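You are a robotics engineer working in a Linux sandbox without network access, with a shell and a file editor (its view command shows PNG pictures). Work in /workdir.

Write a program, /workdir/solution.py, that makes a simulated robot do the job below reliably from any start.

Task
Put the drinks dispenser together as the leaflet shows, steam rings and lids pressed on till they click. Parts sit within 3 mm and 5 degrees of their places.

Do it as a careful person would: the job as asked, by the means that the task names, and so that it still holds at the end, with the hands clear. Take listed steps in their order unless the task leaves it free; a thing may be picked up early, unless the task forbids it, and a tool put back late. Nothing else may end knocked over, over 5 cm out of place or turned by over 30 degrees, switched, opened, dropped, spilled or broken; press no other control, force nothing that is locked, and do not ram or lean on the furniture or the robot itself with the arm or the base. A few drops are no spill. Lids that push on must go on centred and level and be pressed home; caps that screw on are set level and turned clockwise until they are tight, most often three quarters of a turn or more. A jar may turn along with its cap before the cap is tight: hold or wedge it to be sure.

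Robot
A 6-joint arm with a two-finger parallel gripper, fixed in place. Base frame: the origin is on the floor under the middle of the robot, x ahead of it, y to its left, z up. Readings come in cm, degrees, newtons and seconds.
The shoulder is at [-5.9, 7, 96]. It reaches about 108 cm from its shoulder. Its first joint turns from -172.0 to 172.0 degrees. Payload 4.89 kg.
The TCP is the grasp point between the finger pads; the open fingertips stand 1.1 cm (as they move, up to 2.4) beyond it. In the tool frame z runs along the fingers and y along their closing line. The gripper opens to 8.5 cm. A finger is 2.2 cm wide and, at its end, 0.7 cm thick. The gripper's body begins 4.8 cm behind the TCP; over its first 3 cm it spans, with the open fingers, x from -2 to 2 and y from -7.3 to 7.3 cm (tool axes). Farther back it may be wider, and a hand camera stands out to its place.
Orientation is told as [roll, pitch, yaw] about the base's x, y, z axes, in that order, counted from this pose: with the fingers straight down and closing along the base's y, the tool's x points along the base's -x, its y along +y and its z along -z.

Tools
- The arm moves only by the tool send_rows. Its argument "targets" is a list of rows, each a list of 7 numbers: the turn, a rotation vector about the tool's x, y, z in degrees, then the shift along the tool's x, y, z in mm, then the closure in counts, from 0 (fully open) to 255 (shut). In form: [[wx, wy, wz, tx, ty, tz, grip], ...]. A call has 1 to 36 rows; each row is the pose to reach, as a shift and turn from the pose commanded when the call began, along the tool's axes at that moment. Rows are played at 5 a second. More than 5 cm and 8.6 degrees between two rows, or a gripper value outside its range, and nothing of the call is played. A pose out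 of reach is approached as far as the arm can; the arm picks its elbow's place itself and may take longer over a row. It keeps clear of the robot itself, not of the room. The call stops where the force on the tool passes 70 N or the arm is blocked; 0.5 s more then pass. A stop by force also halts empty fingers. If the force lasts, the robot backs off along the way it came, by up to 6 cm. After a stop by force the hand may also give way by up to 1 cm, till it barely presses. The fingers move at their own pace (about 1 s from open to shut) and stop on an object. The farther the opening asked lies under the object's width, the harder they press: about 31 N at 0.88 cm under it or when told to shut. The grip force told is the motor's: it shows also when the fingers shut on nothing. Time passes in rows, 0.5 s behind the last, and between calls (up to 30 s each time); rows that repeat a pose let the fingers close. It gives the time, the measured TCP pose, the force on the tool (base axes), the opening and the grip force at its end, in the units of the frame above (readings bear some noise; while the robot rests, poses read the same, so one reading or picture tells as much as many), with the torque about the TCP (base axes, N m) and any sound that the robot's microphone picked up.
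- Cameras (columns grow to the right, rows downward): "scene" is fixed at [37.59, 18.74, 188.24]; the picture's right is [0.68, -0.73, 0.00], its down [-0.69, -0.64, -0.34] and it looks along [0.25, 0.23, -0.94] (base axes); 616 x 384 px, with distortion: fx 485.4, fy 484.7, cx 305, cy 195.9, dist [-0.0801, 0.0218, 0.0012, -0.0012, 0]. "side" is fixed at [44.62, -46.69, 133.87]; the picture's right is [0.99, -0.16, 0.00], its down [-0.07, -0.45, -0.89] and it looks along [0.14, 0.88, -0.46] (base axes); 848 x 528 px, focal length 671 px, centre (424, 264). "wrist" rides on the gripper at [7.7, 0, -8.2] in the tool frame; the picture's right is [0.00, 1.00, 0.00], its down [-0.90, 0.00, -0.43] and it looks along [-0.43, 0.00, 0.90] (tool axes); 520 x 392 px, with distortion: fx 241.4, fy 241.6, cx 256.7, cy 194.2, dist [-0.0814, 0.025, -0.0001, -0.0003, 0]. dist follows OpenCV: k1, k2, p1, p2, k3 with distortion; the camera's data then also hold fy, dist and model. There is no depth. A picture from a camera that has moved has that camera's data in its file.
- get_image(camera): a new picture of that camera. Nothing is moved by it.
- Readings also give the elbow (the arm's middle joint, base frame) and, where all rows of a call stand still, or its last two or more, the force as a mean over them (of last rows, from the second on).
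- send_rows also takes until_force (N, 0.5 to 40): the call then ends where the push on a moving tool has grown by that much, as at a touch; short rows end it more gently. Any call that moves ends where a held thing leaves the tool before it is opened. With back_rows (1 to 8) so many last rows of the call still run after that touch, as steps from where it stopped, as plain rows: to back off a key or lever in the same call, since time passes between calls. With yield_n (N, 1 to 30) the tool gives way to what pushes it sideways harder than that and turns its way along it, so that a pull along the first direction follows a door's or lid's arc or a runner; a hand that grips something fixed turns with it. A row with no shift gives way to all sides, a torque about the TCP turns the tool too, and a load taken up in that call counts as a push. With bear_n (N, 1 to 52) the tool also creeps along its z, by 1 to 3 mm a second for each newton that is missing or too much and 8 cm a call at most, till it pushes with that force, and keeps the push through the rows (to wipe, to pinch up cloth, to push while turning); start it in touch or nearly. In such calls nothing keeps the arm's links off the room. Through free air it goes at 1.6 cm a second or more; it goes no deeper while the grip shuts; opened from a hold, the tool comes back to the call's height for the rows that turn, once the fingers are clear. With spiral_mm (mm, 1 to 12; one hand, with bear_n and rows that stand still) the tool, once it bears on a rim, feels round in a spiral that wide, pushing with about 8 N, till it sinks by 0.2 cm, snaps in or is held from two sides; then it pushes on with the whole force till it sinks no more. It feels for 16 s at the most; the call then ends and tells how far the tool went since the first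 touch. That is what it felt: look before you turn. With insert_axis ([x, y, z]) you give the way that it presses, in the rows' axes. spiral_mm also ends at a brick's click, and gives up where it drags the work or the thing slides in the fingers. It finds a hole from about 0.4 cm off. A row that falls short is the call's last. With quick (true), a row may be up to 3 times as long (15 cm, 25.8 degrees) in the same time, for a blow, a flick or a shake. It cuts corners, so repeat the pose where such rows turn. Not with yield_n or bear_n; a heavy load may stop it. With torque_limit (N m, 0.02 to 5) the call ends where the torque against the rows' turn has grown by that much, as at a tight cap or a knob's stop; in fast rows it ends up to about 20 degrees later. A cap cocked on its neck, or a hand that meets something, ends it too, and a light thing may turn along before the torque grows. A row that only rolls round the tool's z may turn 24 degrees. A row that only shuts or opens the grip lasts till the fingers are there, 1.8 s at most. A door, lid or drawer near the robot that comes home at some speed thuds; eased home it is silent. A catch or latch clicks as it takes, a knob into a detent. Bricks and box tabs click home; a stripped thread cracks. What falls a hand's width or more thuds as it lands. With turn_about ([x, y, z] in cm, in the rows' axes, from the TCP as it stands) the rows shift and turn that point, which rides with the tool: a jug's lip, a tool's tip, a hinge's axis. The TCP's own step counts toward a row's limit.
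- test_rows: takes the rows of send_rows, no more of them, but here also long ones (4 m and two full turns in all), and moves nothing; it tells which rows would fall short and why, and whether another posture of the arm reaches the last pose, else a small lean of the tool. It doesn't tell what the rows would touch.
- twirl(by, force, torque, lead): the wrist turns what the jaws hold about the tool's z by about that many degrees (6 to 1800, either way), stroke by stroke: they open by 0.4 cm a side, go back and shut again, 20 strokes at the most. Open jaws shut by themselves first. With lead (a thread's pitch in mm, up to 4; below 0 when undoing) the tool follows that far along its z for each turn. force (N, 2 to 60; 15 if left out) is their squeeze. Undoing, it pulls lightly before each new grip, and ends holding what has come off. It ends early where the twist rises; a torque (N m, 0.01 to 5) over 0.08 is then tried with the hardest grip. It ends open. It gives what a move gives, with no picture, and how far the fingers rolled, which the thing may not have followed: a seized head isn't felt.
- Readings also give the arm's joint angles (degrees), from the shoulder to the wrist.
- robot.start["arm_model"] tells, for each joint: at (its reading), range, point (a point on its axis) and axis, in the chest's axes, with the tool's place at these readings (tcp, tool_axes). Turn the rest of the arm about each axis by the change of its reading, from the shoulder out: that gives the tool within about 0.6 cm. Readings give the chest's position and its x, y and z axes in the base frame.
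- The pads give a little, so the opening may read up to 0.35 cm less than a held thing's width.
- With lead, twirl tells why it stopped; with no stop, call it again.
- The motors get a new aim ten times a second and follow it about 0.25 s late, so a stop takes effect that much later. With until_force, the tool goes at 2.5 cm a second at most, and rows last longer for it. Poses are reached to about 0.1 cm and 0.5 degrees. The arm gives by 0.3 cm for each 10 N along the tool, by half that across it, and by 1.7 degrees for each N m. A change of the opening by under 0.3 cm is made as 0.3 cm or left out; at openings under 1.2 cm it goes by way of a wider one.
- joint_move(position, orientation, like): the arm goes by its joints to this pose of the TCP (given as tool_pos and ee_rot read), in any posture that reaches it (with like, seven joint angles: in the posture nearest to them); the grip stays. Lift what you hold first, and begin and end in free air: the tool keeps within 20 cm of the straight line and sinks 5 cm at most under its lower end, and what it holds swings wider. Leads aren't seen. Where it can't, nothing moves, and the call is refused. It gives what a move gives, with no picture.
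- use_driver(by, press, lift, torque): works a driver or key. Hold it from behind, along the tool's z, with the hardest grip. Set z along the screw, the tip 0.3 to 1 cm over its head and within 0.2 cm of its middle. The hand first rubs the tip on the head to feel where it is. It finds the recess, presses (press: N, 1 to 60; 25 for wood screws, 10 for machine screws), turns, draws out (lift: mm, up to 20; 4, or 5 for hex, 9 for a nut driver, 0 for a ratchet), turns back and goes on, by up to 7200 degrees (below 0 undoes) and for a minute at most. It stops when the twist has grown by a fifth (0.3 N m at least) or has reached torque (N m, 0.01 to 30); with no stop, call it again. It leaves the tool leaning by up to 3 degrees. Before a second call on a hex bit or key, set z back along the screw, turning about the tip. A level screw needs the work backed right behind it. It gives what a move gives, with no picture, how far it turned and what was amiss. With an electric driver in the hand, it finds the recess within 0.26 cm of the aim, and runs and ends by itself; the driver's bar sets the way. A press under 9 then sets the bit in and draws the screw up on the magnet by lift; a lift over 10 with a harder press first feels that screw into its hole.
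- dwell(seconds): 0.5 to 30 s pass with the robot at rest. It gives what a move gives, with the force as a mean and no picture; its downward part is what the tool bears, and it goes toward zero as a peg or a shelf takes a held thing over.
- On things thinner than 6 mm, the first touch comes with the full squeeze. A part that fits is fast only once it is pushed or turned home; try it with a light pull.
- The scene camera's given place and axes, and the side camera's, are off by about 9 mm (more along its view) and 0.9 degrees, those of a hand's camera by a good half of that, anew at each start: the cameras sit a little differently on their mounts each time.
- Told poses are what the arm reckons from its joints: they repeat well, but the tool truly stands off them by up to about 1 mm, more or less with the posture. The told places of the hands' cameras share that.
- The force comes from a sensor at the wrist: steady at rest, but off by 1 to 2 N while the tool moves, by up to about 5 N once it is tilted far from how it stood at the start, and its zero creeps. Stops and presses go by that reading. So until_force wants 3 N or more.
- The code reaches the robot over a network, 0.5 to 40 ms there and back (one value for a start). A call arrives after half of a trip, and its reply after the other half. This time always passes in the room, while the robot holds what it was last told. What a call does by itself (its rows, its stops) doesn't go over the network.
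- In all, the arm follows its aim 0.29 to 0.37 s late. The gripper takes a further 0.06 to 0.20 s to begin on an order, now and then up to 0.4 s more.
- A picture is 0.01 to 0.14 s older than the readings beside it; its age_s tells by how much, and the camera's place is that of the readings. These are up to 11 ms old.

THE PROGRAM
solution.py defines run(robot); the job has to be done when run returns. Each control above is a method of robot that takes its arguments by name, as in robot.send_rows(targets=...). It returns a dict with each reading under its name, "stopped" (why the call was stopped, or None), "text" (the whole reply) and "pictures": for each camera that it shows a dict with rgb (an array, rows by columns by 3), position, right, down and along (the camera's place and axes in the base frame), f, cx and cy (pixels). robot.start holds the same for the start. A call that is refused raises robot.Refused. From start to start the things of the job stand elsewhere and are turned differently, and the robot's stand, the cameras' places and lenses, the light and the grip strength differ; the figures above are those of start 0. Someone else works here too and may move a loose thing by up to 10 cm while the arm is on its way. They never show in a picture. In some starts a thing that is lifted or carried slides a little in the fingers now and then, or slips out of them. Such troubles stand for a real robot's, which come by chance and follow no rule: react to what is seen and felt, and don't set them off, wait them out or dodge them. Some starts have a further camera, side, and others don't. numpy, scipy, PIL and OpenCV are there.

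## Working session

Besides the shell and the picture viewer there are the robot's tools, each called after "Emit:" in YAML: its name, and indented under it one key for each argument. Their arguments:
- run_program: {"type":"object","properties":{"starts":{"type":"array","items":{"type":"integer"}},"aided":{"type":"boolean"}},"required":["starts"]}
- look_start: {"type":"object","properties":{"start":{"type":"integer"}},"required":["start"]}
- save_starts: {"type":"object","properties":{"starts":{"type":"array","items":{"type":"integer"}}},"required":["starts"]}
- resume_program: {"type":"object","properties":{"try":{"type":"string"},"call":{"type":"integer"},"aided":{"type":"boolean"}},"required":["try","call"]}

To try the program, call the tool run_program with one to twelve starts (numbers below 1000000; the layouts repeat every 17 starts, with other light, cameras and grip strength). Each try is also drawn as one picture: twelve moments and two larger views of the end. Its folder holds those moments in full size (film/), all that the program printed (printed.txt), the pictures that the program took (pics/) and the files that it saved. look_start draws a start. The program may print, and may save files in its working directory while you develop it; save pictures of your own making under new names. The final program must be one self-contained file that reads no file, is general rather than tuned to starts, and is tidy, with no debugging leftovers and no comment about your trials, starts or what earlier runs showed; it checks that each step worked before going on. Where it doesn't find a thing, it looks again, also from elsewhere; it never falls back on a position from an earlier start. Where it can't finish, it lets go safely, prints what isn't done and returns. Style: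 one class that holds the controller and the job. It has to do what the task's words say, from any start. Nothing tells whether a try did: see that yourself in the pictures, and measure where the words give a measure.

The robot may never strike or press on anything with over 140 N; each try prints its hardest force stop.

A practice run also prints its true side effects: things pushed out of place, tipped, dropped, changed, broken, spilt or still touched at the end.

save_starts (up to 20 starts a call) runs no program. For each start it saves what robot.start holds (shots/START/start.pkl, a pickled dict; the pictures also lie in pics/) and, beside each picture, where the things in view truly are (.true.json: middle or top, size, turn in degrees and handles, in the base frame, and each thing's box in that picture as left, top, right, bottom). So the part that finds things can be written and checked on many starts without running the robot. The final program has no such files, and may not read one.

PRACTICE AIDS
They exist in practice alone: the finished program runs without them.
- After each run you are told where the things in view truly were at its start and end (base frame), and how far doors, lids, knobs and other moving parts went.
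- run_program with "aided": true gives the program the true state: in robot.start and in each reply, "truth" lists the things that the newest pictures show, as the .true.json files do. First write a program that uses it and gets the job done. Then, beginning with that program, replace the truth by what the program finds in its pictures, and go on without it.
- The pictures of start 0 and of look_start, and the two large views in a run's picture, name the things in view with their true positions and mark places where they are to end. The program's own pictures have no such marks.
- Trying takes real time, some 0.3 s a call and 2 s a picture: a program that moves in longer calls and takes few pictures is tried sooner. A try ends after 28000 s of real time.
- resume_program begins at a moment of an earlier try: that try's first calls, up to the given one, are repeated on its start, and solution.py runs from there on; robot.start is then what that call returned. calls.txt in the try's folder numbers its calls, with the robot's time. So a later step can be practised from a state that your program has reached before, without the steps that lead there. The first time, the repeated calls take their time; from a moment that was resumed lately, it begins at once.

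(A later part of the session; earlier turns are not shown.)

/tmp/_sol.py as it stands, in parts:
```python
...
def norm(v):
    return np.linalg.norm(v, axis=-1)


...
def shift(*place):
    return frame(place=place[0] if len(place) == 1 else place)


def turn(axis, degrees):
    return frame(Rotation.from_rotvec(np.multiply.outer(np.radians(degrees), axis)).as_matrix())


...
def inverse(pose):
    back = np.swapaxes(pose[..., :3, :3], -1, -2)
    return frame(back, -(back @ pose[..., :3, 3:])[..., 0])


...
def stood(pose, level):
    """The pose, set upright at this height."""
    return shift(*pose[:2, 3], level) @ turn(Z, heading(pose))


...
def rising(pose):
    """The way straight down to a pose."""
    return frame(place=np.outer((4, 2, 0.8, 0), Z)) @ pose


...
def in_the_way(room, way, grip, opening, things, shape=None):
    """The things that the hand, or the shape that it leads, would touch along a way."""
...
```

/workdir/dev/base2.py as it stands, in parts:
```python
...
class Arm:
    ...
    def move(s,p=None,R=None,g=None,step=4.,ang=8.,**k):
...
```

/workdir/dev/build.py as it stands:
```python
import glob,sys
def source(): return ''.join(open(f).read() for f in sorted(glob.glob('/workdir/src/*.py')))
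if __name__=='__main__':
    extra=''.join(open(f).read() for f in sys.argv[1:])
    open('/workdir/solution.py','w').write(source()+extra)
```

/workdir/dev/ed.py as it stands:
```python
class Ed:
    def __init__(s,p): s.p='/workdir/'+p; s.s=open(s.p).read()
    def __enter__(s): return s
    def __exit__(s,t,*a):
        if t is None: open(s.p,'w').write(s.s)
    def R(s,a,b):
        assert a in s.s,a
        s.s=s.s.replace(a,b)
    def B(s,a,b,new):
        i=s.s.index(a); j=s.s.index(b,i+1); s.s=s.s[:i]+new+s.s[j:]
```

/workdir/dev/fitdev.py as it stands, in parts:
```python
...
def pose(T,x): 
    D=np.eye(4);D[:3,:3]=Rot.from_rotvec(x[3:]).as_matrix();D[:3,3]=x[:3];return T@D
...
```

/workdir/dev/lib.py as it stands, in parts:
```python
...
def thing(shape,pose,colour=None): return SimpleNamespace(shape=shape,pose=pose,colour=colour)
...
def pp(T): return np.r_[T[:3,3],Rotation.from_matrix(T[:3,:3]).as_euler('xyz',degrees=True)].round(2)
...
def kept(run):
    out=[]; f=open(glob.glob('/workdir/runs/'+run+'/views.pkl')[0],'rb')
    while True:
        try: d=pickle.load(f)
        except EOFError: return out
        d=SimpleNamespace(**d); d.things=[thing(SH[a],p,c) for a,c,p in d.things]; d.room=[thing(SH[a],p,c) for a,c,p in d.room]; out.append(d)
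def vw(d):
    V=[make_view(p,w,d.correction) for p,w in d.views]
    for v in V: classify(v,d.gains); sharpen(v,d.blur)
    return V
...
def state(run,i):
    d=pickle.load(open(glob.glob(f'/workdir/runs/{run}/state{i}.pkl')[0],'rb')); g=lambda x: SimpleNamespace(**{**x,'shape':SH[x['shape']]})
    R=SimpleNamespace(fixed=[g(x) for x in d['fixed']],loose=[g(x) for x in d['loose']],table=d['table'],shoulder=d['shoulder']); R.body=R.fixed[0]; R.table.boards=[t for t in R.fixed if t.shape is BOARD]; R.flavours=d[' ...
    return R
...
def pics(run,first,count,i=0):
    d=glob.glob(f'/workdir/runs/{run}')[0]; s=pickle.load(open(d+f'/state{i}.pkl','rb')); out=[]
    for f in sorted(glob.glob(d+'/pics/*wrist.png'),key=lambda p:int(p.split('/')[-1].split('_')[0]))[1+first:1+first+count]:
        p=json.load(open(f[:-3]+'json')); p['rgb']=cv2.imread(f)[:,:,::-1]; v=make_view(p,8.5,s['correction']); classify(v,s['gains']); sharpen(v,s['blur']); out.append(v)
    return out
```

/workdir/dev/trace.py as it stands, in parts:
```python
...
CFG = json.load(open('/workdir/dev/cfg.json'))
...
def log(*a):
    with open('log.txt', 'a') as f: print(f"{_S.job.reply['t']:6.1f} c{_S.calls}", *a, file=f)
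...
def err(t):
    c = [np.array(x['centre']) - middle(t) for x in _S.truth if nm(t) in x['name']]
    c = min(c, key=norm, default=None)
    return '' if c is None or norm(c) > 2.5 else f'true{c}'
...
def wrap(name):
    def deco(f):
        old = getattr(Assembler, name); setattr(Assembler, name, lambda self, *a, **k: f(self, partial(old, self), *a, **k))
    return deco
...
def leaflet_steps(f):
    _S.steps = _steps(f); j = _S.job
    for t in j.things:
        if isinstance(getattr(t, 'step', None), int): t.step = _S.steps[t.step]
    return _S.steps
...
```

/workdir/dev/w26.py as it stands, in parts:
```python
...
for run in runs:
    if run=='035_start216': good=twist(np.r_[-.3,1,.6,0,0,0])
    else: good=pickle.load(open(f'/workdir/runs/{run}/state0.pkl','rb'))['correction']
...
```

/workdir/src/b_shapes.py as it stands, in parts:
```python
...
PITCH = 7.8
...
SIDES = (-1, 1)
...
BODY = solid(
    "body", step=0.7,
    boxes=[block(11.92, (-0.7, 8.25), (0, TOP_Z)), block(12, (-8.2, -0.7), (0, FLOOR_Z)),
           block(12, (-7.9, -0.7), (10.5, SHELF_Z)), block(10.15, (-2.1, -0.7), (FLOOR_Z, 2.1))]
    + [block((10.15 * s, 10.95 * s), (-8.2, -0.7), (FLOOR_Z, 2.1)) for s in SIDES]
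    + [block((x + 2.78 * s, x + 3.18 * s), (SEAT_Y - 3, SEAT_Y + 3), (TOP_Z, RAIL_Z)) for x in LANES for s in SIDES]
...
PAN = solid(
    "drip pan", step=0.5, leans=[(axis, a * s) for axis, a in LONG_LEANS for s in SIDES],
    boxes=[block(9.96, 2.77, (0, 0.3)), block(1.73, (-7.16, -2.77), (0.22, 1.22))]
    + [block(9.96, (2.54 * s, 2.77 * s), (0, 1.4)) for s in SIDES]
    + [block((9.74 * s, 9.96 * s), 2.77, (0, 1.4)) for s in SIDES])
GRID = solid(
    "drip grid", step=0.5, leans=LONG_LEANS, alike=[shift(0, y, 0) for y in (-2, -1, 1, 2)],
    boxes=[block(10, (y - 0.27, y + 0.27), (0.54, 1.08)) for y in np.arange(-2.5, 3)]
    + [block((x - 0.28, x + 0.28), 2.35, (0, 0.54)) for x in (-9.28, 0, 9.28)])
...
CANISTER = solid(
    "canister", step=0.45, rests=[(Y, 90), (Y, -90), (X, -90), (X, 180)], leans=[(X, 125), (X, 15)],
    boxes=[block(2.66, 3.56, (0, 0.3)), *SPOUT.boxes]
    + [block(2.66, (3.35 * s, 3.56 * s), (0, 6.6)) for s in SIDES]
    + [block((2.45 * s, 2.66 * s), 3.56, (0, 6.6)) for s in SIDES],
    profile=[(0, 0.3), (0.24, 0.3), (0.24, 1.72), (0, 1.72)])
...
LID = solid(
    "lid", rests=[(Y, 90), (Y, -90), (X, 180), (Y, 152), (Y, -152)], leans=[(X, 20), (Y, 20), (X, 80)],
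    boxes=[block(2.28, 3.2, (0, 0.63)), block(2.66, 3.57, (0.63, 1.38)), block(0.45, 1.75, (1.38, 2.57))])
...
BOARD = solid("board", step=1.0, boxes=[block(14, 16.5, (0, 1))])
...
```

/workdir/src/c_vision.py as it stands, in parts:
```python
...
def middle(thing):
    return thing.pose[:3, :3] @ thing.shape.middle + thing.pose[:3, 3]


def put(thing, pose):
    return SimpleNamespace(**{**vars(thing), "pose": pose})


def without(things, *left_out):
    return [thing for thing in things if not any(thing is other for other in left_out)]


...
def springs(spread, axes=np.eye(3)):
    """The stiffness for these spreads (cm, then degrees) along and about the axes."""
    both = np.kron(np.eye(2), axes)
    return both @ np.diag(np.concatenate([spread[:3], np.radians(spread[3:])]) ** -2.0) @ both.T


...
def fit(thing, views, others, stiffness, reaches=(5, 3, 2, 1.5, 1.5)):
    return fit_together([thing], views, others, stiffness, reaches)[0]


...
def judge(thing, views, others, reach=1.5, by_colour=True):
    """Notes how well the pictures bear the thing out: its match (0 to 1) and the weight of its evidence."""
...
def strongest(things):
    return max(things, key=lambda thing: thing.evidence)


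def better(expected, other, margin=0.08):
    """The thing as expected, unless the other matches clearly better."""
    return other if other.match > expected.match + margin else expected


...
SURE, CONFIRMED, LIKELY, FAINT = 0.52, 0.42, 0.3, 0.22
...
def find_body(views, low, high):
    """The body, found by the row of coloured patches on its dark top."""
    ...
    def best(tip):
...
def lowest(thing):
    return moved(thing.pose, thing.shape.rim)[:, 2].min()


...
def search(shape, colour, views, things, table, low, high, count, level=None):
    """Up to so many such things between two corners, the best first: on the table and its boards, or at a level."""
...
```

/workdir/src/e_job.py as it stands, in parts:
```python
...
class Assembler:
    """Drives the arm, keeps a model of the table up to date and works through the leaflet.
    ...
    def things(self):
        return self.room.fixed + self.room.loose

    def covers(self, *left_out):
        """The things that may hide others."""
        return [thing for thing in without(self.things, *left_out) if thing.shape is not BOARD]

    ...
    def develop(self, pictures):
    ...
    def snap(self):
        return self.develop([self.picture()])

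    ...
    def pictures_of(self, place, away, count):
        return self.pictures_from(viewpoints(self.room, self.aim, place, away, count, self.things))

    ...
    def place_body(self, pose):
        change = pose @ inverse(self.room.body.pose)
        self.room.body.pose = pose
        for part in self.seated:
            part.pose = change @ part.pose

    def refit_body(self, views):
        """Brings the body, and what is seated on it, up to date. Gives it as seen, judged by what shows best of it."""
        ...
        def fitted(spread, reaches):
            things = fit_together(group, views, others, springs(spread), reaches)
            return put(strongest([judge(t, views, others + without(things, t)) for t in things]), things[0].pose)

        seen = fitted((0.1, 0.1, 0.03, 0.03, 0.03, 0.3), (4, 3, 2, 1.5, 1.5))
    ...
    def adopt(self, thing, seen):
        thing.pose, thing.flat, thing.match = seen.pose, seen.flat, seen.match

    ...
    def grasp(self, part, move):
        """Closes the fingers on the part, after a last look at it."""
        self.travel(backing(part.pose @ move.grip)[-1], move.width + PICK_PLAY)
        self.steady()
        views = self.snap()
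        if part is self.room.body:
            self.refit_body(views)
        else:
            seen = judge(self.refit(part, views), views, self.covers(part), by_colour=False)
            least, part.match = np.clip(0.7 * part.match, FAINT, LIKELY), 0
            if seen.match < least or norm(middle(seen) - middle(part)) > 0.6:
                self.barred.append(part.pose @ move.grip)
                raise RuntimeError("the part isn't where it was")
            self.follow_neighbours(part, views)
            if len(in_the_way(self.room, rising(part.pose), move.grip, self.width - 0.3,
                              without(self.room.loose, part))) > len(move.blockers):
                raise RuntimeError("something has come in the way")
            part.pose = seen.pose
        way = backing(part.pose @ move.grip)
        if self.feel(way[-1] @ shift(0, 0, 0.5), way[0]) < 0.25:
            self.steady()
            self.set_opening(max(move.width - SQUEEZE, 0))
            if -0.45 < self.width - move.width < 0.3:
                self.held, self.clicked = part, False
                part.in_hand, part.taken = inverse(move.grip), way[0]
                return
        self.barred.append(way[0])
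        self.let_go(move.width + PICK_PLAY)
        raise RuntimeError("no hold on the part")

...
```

View /tmp/a.png

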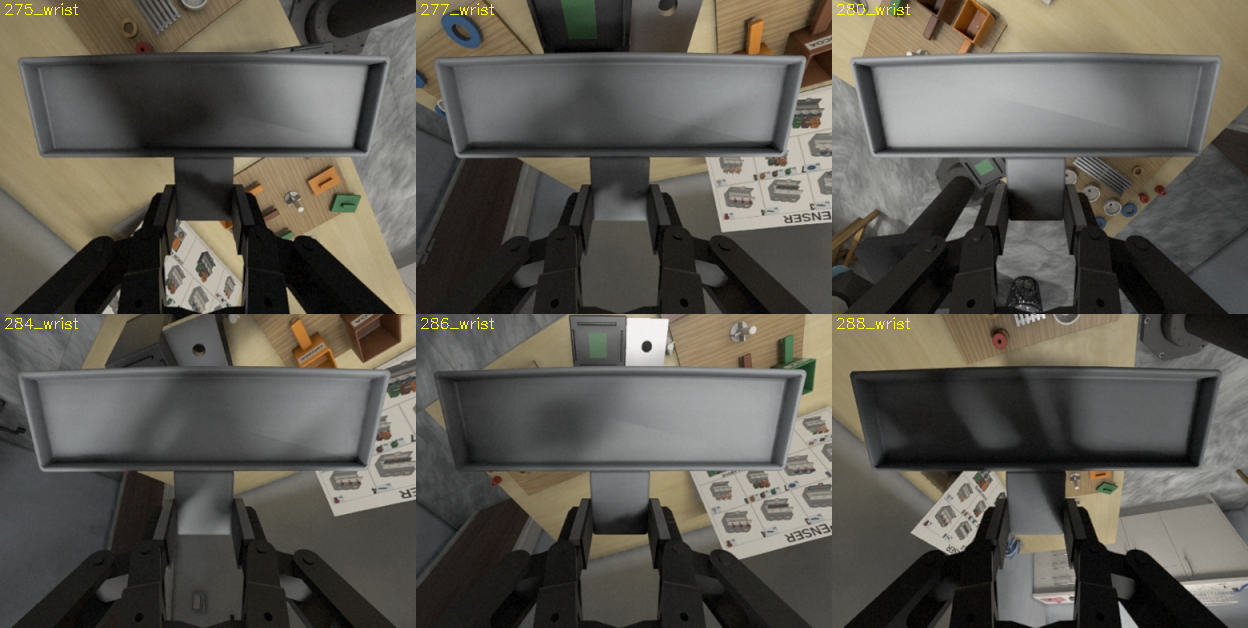

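```bash
cd /workdir/dev && cat > e1.py <<'E'
from ed import Ed
with Ed('src/e_job.py') as e:
    e.B('''    def locate_body(self, count=2):''','''    def adopt(self''','''    def search_body(self, views):
        """Tries the body where it was, a lane to either side, and where it or a canister on it shows. Keeps the best."""
        room, place, before = self.room, middle(self.room.body), self.room.body.pose
        low, high = place + (-30, -30, 5), place + (30, 30, 10)
        guesses = [before @ shift(x * X) for x in (0, -PITCH, PITCH)]
        guesses += [seen.pose for seen in [find_body(views, low, high)] if seen]
        guesses += [seen.pose @ inverse(part.step.home) for part in self.seated if part.shape is CANISTER
                    for seen in search(CANISTER, part.colour, views, [], room.table, low[:2], high[:2], 1, lowest(part))]
        fits = []
        for guess in guesses:
            self.place_body(stood(guess, room.table.level))
            fits.append(self.refit_body(views))
        seen = better(fits[0], strongest(fits))
        self.place_body(seen.pose if seen.found else before)
        return seen.found

    def locate_body(self, count=2):
        """Looks at the body from a safe distance, and searches for it if it isn't plainly there.

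        Gives the views in which it was found.
        """
        body, place, views = self.room.body, middle(self.room.body), []
        self.place_body(stood(body.pose, self.room.table.level))
        for away, more in ((32, count), (42, 5)):
            views += self.develop(self.pictures_of(place + 5 * Z, away, more))
            if views and self.refit_body(views).match > SURE:
                return views
        return views if views and self.search_body(views) else []

''')
E
python e1.py; cat > w29.py <<'E'
from lib import *
def job(run,i):
    R=state(run,i); j=Assembler.__new__(Assembler); j.room=R; steps=leaflet_steps(R.flavours)
    j.seated=[t for t in R.fixed if t.seated]
    for t in j.seated: t.step=steps[t.step]
    return j
def views(run,c,n,i):
    calls=open(f'/workdir/runs/{run}/calls.txt').read().split('\n')
    k=sum('get_image' in x for x in calls[:c]); return pics(run,k-n,n,i)
if __name__=='__main__':
    run='039_start1009'
    for c,n in ((69,2),(165,7),(273,7),(252,7)):
        j=job(run,0); V=views(run,c,n,0); t=time.time(); a=j.room.body.pose
        r=j.search_body(V); print(c,r,pp(inverse(a)@j.room.body.pose),pp(j.room.body.pose),round(j.refit_body(V).match,2),round(time.time()-t,1))
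    # finished dispensers, believed off by various amounts
    for run in ('037_start238','037_start243','037_start247','037_start249'):
        for off in (shift(0,0,0),shift(7.8,0,0),shift(-7.8,0.3,0)@turn(Z,3),shift(5,-7,0)@turn(Z,20)):
            j=job(run,19); V=views(run,10**6,4,19); a=j.room.body.pose; j.place_body(a@off); t=time.time(); m=j.refit_body(V).match
            r=j.search_body(V); print(run,round(m,2),r,pp(inverse(a)@j.room.body.pose)[[0,1,5]],round(j.refit_body(V).match,2),round(time.time()-t,1))
E
timeout 550 python w29.py
```

```text
69 True [ 7.79  0.03 -0.02 -0.    0.    0.19] [  53.28   46.24   73.96   -0.     -0.   -160.81] 0.72 0.8
165 True [ 7.77  0.03 -0.   -0.    0.01  0.24] [  53.29   46.24   73.98   -0.      0.   -160.77] 0.49 4.0
273 True [ 7.78  0.03  0.01 -0.    0.    0.22] [  53.29   46.24   73.98   -0.      0.   -160.79] 0.51 3.9
252 False [0. 0. 0. 0. 0. 0.] [  60.63   48.8    73.98    0.     -0.   -161.  ] 0.06 3.4
037_start238 0.66 True [ 0.04 -0.02  0.06] 0.66 17.0
037_start238 0.27 True [ 0.04 -0.02  0.06] 0.66 16.4
037_start238 0.28 True [ 0.04 -0.02  0.06] 0.66 15.6
037_start238 0.1 False [ 5. -7. 20.] 0.1 19.3
037_start243 0.61 True [ 0.01  0.   -0.24] 0.62 11.8
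037_start243 0.26 True [ 0.01 -0.   -0.2 ] 0.62 14.2
037_start243 0.24 True [ 0.01 -0.   -0.24] 0.62 14.2
037_start243 0.07 False [ 5. -7. 20.] 0.07 15.2
037_start247 0.72 True [-0.04 -0.01 -0.16] 0.72 16.7
037_start247 0.32 True [-0.04 -0.01 -0.17] 0.72 14.7
037_start247 0.33 True [-0.04 -0.02 -0.17] 0.72 17.0
037_start247 0.14 True [-0.04 -0.01 -0.18] 0.72 16.9
037_start249 0.55 True [-0.01  0.03 -0.14] 0.56 13.4
037_start249 0.32 True [-0.01  0.03 -0.12] 0.56 13.9
037_start249 0.37 True [-0.01  0.03 -0.14] 0.56 14.5
037_start249 0.13 False [ 5. -7. 20.] 0.13 14.1
```

```bash
cd /workdir/dev && cat > w30.py <<'E'
from w29 import *
for run in ('037_start238','037_start243','037_start249','037_start247'):
    j=job(run,19); V=views(run,10**6,4,19); a=j.room.body.pose; place=middle(j.room.body); low,high=place+(-30,-30,5),place+(30,30,10)
    for part in j.seated:
        if part.shape in (CANISTER,LID):
            t=time.time(); f=search(part.shape,part.colour,V,[],j.room.table,low[:2],high[:2],1,lowest(part))
            print(run,part.shape.name,part.colour,[(pp(inverse(part.pose)@s.pose),round(s.match,2)) for s in f],round(time.time()-t,1))
E
timeout 550 python w30.py
```

```text
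037_start238 canister orange [(array([ -0.01,  -3.6 ,   3.89,  90.37,  -0.26, 179.63]), np.float64(0.32))] 1.5
037_start238 canister brown [] 4.6
037_start238 canister green [(array([   0.1 ,   -3.59,    3.83,   89.4 ,    0.62, -179.38]), np.float64(0.3))] 2.9
037_start238 lid orange [(array([  0.06,  -0.09,   0.  ,  -0.06,   0.25, 179.74]), np.float64(0.39))] 1.3
037_start238 lid brown [(array([-0.15,  0.16,  0.04,  0.24,  0.47,  0.18]), np.float64(0.37))] 2.2
037_start243 canister orange [(array([  -0.  ,    0.04,    7.38, -179.33,   -0.38, -179.42]), np.float64(0.29))] 1.5
037_start243 canister brown [(array([  0.04,  -0.06,   7.37, 179.06,  -0.16, 179.58]), np.float64(0.31))] 2.3
037_start243 canister green [] 0.8
037_start243 lid orange [(array([-0.01,  0.06, -0.01,  0.15,  0.17,  0.11]), np.float64(0.39))] 0.7
037_start243 lid brown [(array([ 0.08,  0.07, -0.03,  0.32, -0.11, -0.1 ]), np.float64(0.3))] 2.6
037_start249 canister orange [] 2.3
037_start249 canister brown [] 3.6
037_start249 canister green [(array([  -0.02,   -3.57,    3.86,   90.18,    0.53, -179.97]), np.float64(0.32))] 1.5
037_start249 lid orange [(array([-0.01,  0.01,  0.03, -0.11,  0.38, -0.43]), np.float64(0.38))] 1.2
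037_start249 lid brown [] 2.2
037_start247 canister orange [(array([-0.11,  0.54,  0.69,  4.35, -0.24,  0.14]), np.float64(0.24))] 2.2
037_start247 canister brown [(array([-0.02,  0.06,  0.18,  1.42, -0.42, -0.51]), np.float64(0.23))] 4.0
037_start247 canister green [(array([  -0.1 ,    3.1 ,    3.9 ,  -90.61,    0.59, -179.6 ]), np.float64(0.29))] 1.5
037_start247 lid orange [(array([-0.05, -0.  ,  0.06, -0.03,  0.64, -0.18]), np.float64(0.41))] 1.3
037_start247 lid brown [(array([ 0.  ,  0.05,  0.06,  0.5 ,  0.04, -0.66]), np.float64(0.36))] 4.5
```

```bash
cd /workdir/dev && cat > e1.py <<'E'
from ed import Ed
with Ed('src/e_job.py') as e:
    e.R('''where it or a canister on it shows. Keeps the best."""''','''where it or a part on top of it shows. Keeps the best."""''')
    e.R('''        guesses += [seen.pose @ inverse(part.step.home) for part in self.seated if part.shape is CANISTER
                    for seen in search(CANISTER, part.colour, views, [], room.table, low[:2], high[:2], 1, lowest(part))]
''','''        for part in {part.colour: part for part in self.seated if part.shape in (CANISTER, LID)}.values():
            for seen in search(part.shape, part.colour, views, [], room.table, low[:2], high[:2], 1, lowest(part)):
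                guesses.extend(seen.pose @ part.shape.spins @ inverse(part.step.home))
''')
E
python e1.py; cat > w31.py <<'E'
from w29 import *
for run,i in (('037_start238',19),('037_start243',19),('037_start249',19),('037_start242',19)):
    for off in (shift(5,-7,0)@turn(Z,20),):
        j=job(run,i); V=views(run,10**6,4,i); a=j.room.body.pose; j.place_body(a@off); t=time.time(); m=j.refit_body(V).match
        r=j.search_body(V); print(run,round(m,2),r,pp(inverse(a)@j.room.body.pose)[[0,1,5]],round(j.refit_body(V).match,2),round(time.time()-t,1))
for run,c,i in (('037_start242',352,9),('037_start242',477,10)):
    for off in (shift(5,-7,0)@turn(Z,20),shift(7.8,0,0),shift(-3,3,0)):
        j=job(run,i); V=views(run,c,4,i); a=j.room.body.pose; j.place_body(a@off); t=time.time(); m=j.refit_body(V).match
        r=j.search_body(V); print(run,round(m,2),r,pp(inverse(a)@j.room.body.pose)[[0,1,5]],round(j.refit_body(V).match,2),round(time.time()-t,1))
E
timeout 550 python w31.py; awk 'length>130' ../src/*.py
```

```text
037_start238 0.1 True [-15.5    8.04 179.36] 0.69 16.5
037_start243 0.07 True [-15.55   7.65 179.93] 0.65 13.1
037_start249 0.13 True [-0.01  0.04 -0.12] 0.56 12.7
037_start242 0.09 True [-15.58   7.88 179.75] 0.76 16.4
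037_start242 0.17 True [ 0.    0.   -0.01] 0.73 2.3
037_start242 0.5 True [ 0.    0.   -0.01] 0.73 2.2
037_start242 0.16 True [ 0.    0.   -0.01] 0.73 2.3
037_start242 0.17 True [ 0.02  0.02 -0.  ] 0.75 2.4
037_start242 0.49 True [ 0.02  0.02 -0.  ] 0.75 2.1
037_start242 0.18 True [ 0.02  0.02 -0.  ] 0.75 2.4
```

```bash
cd /workdir/dev && cat > e1.py <<'E'
from ed import Ed
with Ed('src/e_job.py') as e:
    e.R('''            return put(strongest([judge(t, views, others + without(things, t)) for t in things]), things[0].pose)
''','''            best = strongest([judge(t, views, others + without(things, t)) for t in things])
            best.total = sum(t.evidence for t in things)
            return put(best, things[0].pose)
''')
    e.B('''    def search_body(self, views):''','''    def adopt(self''','''    def search_body(self, views):
        """Like refit_body, but in doubt also tries a lane to either side, and where the body or a part on top of it shows."""
        room, place, here = self.room, middle(self.room.body), self.refit_body(views)
        if here.match > SURE + 0.08:
            return here
        before, low, high = room.body.pose, place + (-30, -30, 5), place + (30, 30, 10)
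        guesses = [before @ shift(side * PITCH * X) for side in SIDES]
        guesses += [seen.pose for seen in [find_body(views, low, high)] if seen]
        for part in {part.colour: part for part in self.seated if part.shape in (CANISTER, LID)}.values():
            for seen in search(part.shape, part.colour, views, [], room.table, low[:2], high[:2], 1, lowest(part)):
                guesses.extend(seen.pose @ part.shape.spins @ inverse(part.step.home))
        fits = [here]
        for guess in guesses:
            self.place_body(stood(guess, room.table.level))
            fits.append(self.refit_body(views))
        seen = better(here, max(fits, key=lambda thing: thing.total))
        self.place_body(seen.pose if seen.found else before)
        return seen

    def locate_body(self, count=2):
        """Looks at the body from a safe distance, and from farther off if need be. Gives the views in which it was found."""
        body, place, views = self.room.body, middle(self.room.body), []
        self.place_body(stood(body.pose, self.room.table.level))
        for away, more in ((32, count), (42, 5)):
            views += self.develop(self.pictures_of(place + 5 * Z, away, more))
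            if views and (seen := self.search_body(views)).match > SURE:
                break
        return views if views and seen.found else []

''')
E
python e1.py; cat > w31.py <<'E'
from w29 import *
def test(run,c,n,i,off):
    j=job(run,i); V=views(run,c,n,i); a=j.room.body.pose; j.place_body(a@off); t=time.time(); m=j.refit_body(V).match
    r=j.search_body(V); print(run,round(m,2),r.found,pp(inverse(a)@j.room.body.pose)[[0,1,5]],round(r.match,2),round(time.time()-t,1))
for c,n in ((69,2),(165,7),(252,7)): test('039_start1009',c,n,0,shift(0,0,0))
for run in ('037_start238','037_start243','037_start249','037_start242'):
    for off in (shift(5,-7,0)@turn(Z,20),shift(0,0,0),shift(-7.8,0,0)): test(run,10**6,4,19,off)
for run,c,i in (('037_start242',352,9),('037_start242',477,10)):
    for off in (shift(5,-7,0)@turn(Z,20),shift(7.8,0,0),shift(-3,3,0)): test(run,c,4,i,off)
E
timeout 550 python w31.py; awk 'length>130' ../src/*.py
```

```text
039_start1009 0.44 True [7.79 0.03 0.22] 0.72 1.0
039_start1009 0.25 True [7.77 0.03 0.24] 0.49 4.1
039_start1009 0.06 False [0. 0. 0.] 0.06 3.6
037_start238 0.1 True [ 0.04 -0.02  0.06] 0.65 17.0
037_start238 0.66 True [ 0.06 -0.04  0.08] 0.66 0.8
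037_start238 0.36 True [ 0.05 -0.02  0.04] 0.52 16.1
037_start243 0.07 True [ 0.01 -0.   -0.21] 0.61 13.6
037_start243 0.61 True [ 0.02 -0.   -0.23] 0.62 0.7
037_start243 0.41 True [ 0.01 -0.   -0.21] 0.61 13.5
037_start249 0.13 True [-0.01  0.04 -0.12] 0.56 13.1
037_start249 0.55 True [-0.01 -0.   -0.15] 0.55 12.8
037_start249 0.37 True [-0.01  0.04 -0.12] 0.56 13.2
037_start242 0.09 True [ 0.05 -0.01  0.01] 0.76 17.0
037_start242 0.76 True [ 0.06 -0.02  0.04] 0.76 0.7
037_start242 0.38 True [ 0.05 -0.    0.02] 0.76 16.8
037_start242 0.17 True [ 0.    0.   -0.01] 0.73 2.3
037_start242 0.5 True [ 0.    0.   -0.01] 0.73 2.1
037_start242 0.16 True [ 0.    0.   -0.01] 0.73 2.3
037_start242 0.17 True [ 0.02  0.02 -0.  ] 0.75 2.4
037_start242 0.49 True [ 0.02  0.02 -0.  ] 0.75 2.1
037_start242 0.18 True [ 0.02  0.02 -0.  ] 0.75 2.3
```

```bash
cd /workdir && grep -h "!!" runs/0[23]*/log.txt | sed 's/.*!! //' | sort | uniq -c | sort -rn; ls -d runs/0[23]* | wc -l; grep -l "body isn't\|stopped on the way" runs/0[23]*/log.txt; cd dev; cat > w32.py <<'E'
from lib import *
import os
rows=[]
for d in sorted(glob.glob('/workdir/runs/03[4679]_*')):
    run=os.path.basename(d)
    if not os.path.exists(d+'/views.pkl'): continue
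    for k in kept(run):
        t=k.things[0]
        if k.tag!='refit': continue
        b=next(x for x in k.room if x.shape is BODY)
        if norm(middle(t)[:2]-middle(b)[:2])>30 or (t.pose[2,3]>80): continue
        V=vw(k); o=[x for x in k.room if x.shape is not BOARD and x is not b]
        a=judge(fit(b,V,o,springs((0.1, 0.1, 0.03, 0.03, 0.03, 0.3)), (4, 3, 2, 1.5, 1.5)),V,o)
        rows.append((a.evidence,a.match,run,k.n,t.shape.name))
rows.sort(); print(len(rows),np.quantile([r[0] for r in rows],[0,.01,.05,.25,.5]))
for r in rows[:14]: print(np.array(r[:2]),r[2:])
print([(np.array(r[:2]),r[3:]) for r in rows if '039' in r[2]][:3])
E
timeout 550 python w32.py
```

```text
    177 no grip on the part
    169 the part slipped out
     62 no hold on the part
     58 part not found
     49 the part isn't where it was
     33 the part didn't go in
     15 no room to push the part
     13 stopped on the way
      6 the body isn't where it was
      2 something has come in the way
      1 the grid doesn't lie flush
      1 no free way
158
runs/022_start1/log.txt
runs/022_start3/log.txt
runs/028_start54/log.txt
runs/030_start75/log.txt
runs/030_start80/log.txt
430 [-2.73 -1.01 -0.41  0.34  1.68]
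[-2.73  0.05] ('039_start1009', 1, 'stirrer')
[-1.43  0.1 ] ('036_start233', 33, 'steam ring')
[-1.19  0.11] ('034_start209', 6, 'drip grid')
[-1.1   0.13] ('037_start238', 13, 'nozzle')
[-1.01  0.03] ('039_start1009', 2, 'drip pan')
[-1.  0.] ('037_start241', 19, 'nozzle')
[-0.96  0.06] ('037_start247', 6, 'drip pan')
[-0.9   0.16] ('034_start205', 32, 'steam ring')
[-0.9   0.16] ('037_start238', 28, 'steam ring')
[-0.85  0.13] ('034_start97', 6, 'drip pan')
[-0.84  0.17] ('037_start239', 9, 'drip grid')
[-0.76  0.04] ('037_start242', 71, 'steam ring')
[-0.72  0.18] ('034_start215', 15, 'nozzle')
[-0.72  0.13] ('037_start247', 29, 'nozzle')
[(array([-2.73,  0.05]), (1, 'stirrer')), (array([-1.01,  0.03]), (2, 'drip pan'))]
```

```bash
cd /workdir/dev && cat > w32.py <<'E'
from lib import *
import os
rows=[]
for d in sorted(glob.glob('/workdir/runs/03[45679]_*')):
    run=os.path.basename(d)
    if not os.path.exists(d+'/views.pkl') or run=='035_start216': continue
    for k in kept(run):
        t=k.things[0]
        if k.tag!='refit': continue
        b=next(x for x in k.room if x.shape is BODY)
        if t.pose[2,3]>80 and t.shape not in (PAN,GRID): continue
        V=vw(k); o=[x for x in k.room if x.shape is not BOARD and x is not b]
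        a=judge(put(b,b.pose),V,o,3)
        rows.append((a.evidence,a.match,judge(put(b,b.pose),V,o,3,False).evidence,run,k.n,t.shape.name))
rows.sort(); print(len(rows),np.quantile([r[0] for r in rows],[0,.01,.05,.25,.5]))
for r in rows[:10]: print(np.array(r[:3]),r[3:])
print([(np.array(r[:3]),r[4:]) for r in rows if '039' in r[3]][:3])
E
timeout 550 python w32.py
```

```text
1266 [-2.26 -0.94 -0.31  0.    0.92]
[-2.26  0.09 -2.26] ('039_start1009', 1, 'stirrer')
[-1.58  0.04 -1.58] ('037_start243', 1, 'drip pan')
[-1.21  0.05 -1.21] ('036_start237', 36, 'funnel')
[-1.09  0.14 -1.09] ('035_start226', 1, 'drip pan')
[-1.03  0.02 -1.03] ('037_start245', 20, 'nozzle')
[-1.    0.05 -1.  ] ('034_start207', 18, 'nozzle')
[-0.99  0.   -0.99] ('037_start241', 19, 'nozzle')
[-0.99  0.04 -0.99] ('035_start224', 6, 'drip pan')
[-0.98  0.14 -0.98] ('037_start246', 27, 'funnel')
[-0.97  0.09 -0.97] ('034_start215', 36, 'steam ring')
[(array([-2.26,  0.09, -2.26]), (1, 'stirrer')), (array([-0.94,  0.04, -0.82]), (2, 'drip pan')), (array([2.99, 0.41, 2.99]), (58, 'drip pan'))]
```

```bash
cd /workdir/dev && cat > e1.py <<'E'
from ed import Ed
with Ed('src/e_job.py') as e:
    e.R('''        views = self.snap()
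        if part is self.room.body:
            self.refit_body(views)
''','''        views, body = self.snap(), self.room.body
        if part is body:
            self.refit_body(views)
''')
    e.R('''            if len(in_the_way(self.room, rising(part.pose), move.grip, self.width - 0.3,
                              without(self.room.loose, part))) > len(move.blockers):
                raise RuntimeError("something has come in the way")
''','''            if len(in_the_way(self.room, rising(part.pose), move.grip, self.width - 0.3,
                              without(self.room.loose, part))) > len(move.blockers):
                raise RuntimeError("something has come in the way")
            if judge(put(body, body.pose), views, self.covers(body), 3).evidence < -1.8:
                self.barred.append(part.pose @ move.grip)
                raise RuntimeError("the body isn't where it was")
''')
E
python e1.py; cd ..; for r in 022_start1 022_start3 028_start54 030_start75 030_start80; do echo $r; grep -B3 -A2 -m2 "body isn't" runs/$r/log.txt | cut -c1-150; done; grep -h " body [0-9] " runs/03*/log.txt | python -c "
import sys,re
for l in sys.stdin:
    m=re.search(r'body \d \[(.*?)\]',l); v=[float(x) for x in m[1].split()]
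    if max(abs(v[0]),abs(v[1]))>.6: print(l.strip())" | head -20
```

```text
022_start1
  95.6 c46  refit pan v1 m0.60 e5.6 flat [ 0.01  0.03 -0.  ] true[ 0.01 -0.08 -0.07] #1
 102.1 c49  width 3.59
 110.6 c53  body 1 [ 0. -0. -0.  0.] m0.09 e-1.1
 110.6 c53 !! the body isn't where it was
 119.3 c57  body 2 [ 0.02 -0.01 -0.02 -0.  ] m0.67 e19.1
 127.2 c60  feel short 0.19 [ 0.06  0.06 -0.17]
--
 149.1 c73  steady 0.03/0.48 -> 0.10/0.38
 150.5 c74  width 3.59
 157.8 c78  body 1 [ 0.01  0.01  0.   -0.01] m0.04 e-1.2
 157.8 c78 !! the body isn't where it was
 166.4 c82  body 2 [-0.01  0.01 -0.   -0.03] m0.67 e18.9
 174.3 c85  feel short 0.25 [ 0.02  0.   -0.25]
022_start3
 120.2 c60  neighbour nozzle [0. 0. 0.] m0.00 true[0.03 0.02 0.05]
 126.5 c63  width 3.6
 135.8 c67  body 1 [ 0. -0. -0.  0.] m0.04 e-1.1
 135.8 c67 !! the body isn't where it was
 144.4 c71  body 2 [-0.01  0.02 -0.    0.01] m0.62 e16.7
 152.2 c74  feel short 0.22 [-0.14 -0.04 -0.16]
--
 285.0 c142  width 5.39
 293.8 c145  steady 0.10/0.35 -> 0.09/0.44
 293.8 c146  body 1 [-0.04  0.    0.   -0.02] m0.08 e-1.2
 293.8 c146 !! the body isn't where it was
 301.0 c150  body 2 [-0.02  0.02 -0.    0.07] m0.32 e2.9
 313.0 c160  body 7 [-0.03  0.03 -0.   -0.04] m0.28 e2.7
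028_start54
030_start75
 321.7 c173  refit grid v1 m0.59 e9.4 g0.59 tilt3 [-0.05  0.04 -0.03] true[0.06 0.04 0.61] #18
 328.0 c176  width 5.6
 333.3 c180  body 1 [ 0.07 -0.04 -0.01 -0.09] m0.14 e-2.2
 333.3 c180 !! the body isn't where it was
 339.9 c184  body 2 [ 0.04  0.09  0.01 -0.04] m0.18 e-2.8
 353.1 c194  body 7 [0.05 0.02 0.   0.05] m0.20 e-4.2
030_start80
 197.4 c100  refit grid v1 m0.64 e10.1 g0.64 flat [ 0.07 -0.04  0.  ] true[-0.01  0.07  0.01] #6
 202.6 c102  width 5.6
 209.7 c106  body 1 [ 0.   -0.11 -0.   -0.1 ] m0.08 e-3.0
 209.7 c106 !! the body isn't where it was
 215.4 c110  body 2 [-0.01 -0.07 -0.   -0.04] m0.14 e-4.8
 220.3 c115    > {} out of reach, approached as far as the arm can: row 11 (row 11: the arm would meet the robot's body; short by 0.9 cm and 3.0 degre
140.3 c70  body 2 [-0.03 -0.74 -0.01  0.15] m0.74 e21.6
180.9 c88  body 1 [-0.06 -1.95 -0.   -0.52] m0.22 e-0.2
212.6 c100  body 1 [ 0.05 -2.14 -0.    1.45] m0.26 e0.1
240.6 c116  body 1 [ 0.03 -1.83 -0.   -0.11] m0.44 e0.8
257.4 c124  body 1 [0.18 0.82 0.   0.3 ] m0.29 e0.6
269.6 c131  body 4 [ 0.17  1.06  0.02 -0.85] m0.29 e1.9
326.7 c156  body 2 [ 0.15 -0.73 -0.01 -1.03] m0.29 e1.6
170.7 c91  body 1 [-0.06 -2.04 -0.   -0.07] m0.49 e1.3
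106.0 c52  body 1 [-0.04 -1.58 -0.   -0.06] m0.48 e1.1
133.8 c66  body 4 [0.03 1.62 0.02 0.06] m0.54 e11.7
163.7 c84  body 1 [ 0.06 -1.13 -0.    1.87] m0.36 e0.5
171.8 c86  body 1 [-1.57 -2.06 -0.    0.29] m0.35 e0.5
100.2 c53  body 1 [ 1.01 -2.14 -0.01  0.18] m0.42 e0.8
129.4 c67  body 1 [ 0.04 -1.76 -0.    0.81] m0.52 e0.9
173.4 c90  body 4 [-0.    1.81  0.   -0.86] m0.61 e16.2
203.0 c109  body 1 [-0.   -2.32 -0.01 -0.83] m0.36 e0.6
102.4 c52  body 1 [-0.49 -2.04 -0.01 -0.01] m0.50 e1.3
161.0 c83  body 1 [-0.92 -2.24 -0.01 -1.59] m0.44 e0.8
100.6 c53  body 1 [ 0.81 -2.04 -0.01 -1.36] m0.23 e-0.1
312.7 c134  body 2 [ 0.16 -0.62 -0.02 -0.08] m0.41 e7.2
```

```bash
cd /workdir/dev && cat > e1.py <<'E'
from ed import Ed
with Ed('dev/trace.py') as e:
    e.R('''t.colour in CFG.get('reverse', []):''','''t.colour in CFG.get('reverse', []) and int(abs(j.room.body.pose[0, 3]) * 1000) % 2 == 0:''')
    e.R('''        CFG['reverse'].remove(t.colour);''','''        CFG['reverse'] = [];''')
    e.R('''@wrap('press_on')''','''@wrap('search_body')
def _(j, old, views):
    t = time.process_time(); r = old(views); log(' search_body', len(views), f'm{r.match:.2f} cpu{time.process_time() - t:.0f}', err(j.room.body)); return r
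@wrap('press_on')''')
E
python e1.py; cd ..; echo '{"stop":20,"errors":7,"keep":1,"verbose":0,"drop":0,"reverse":["green"]}' > dev/cfg.json; python dev/build.py dev/trace.py; python -m py_compile solution.py; cp -r src /tmp/src_040
```

```text
(no output)
```

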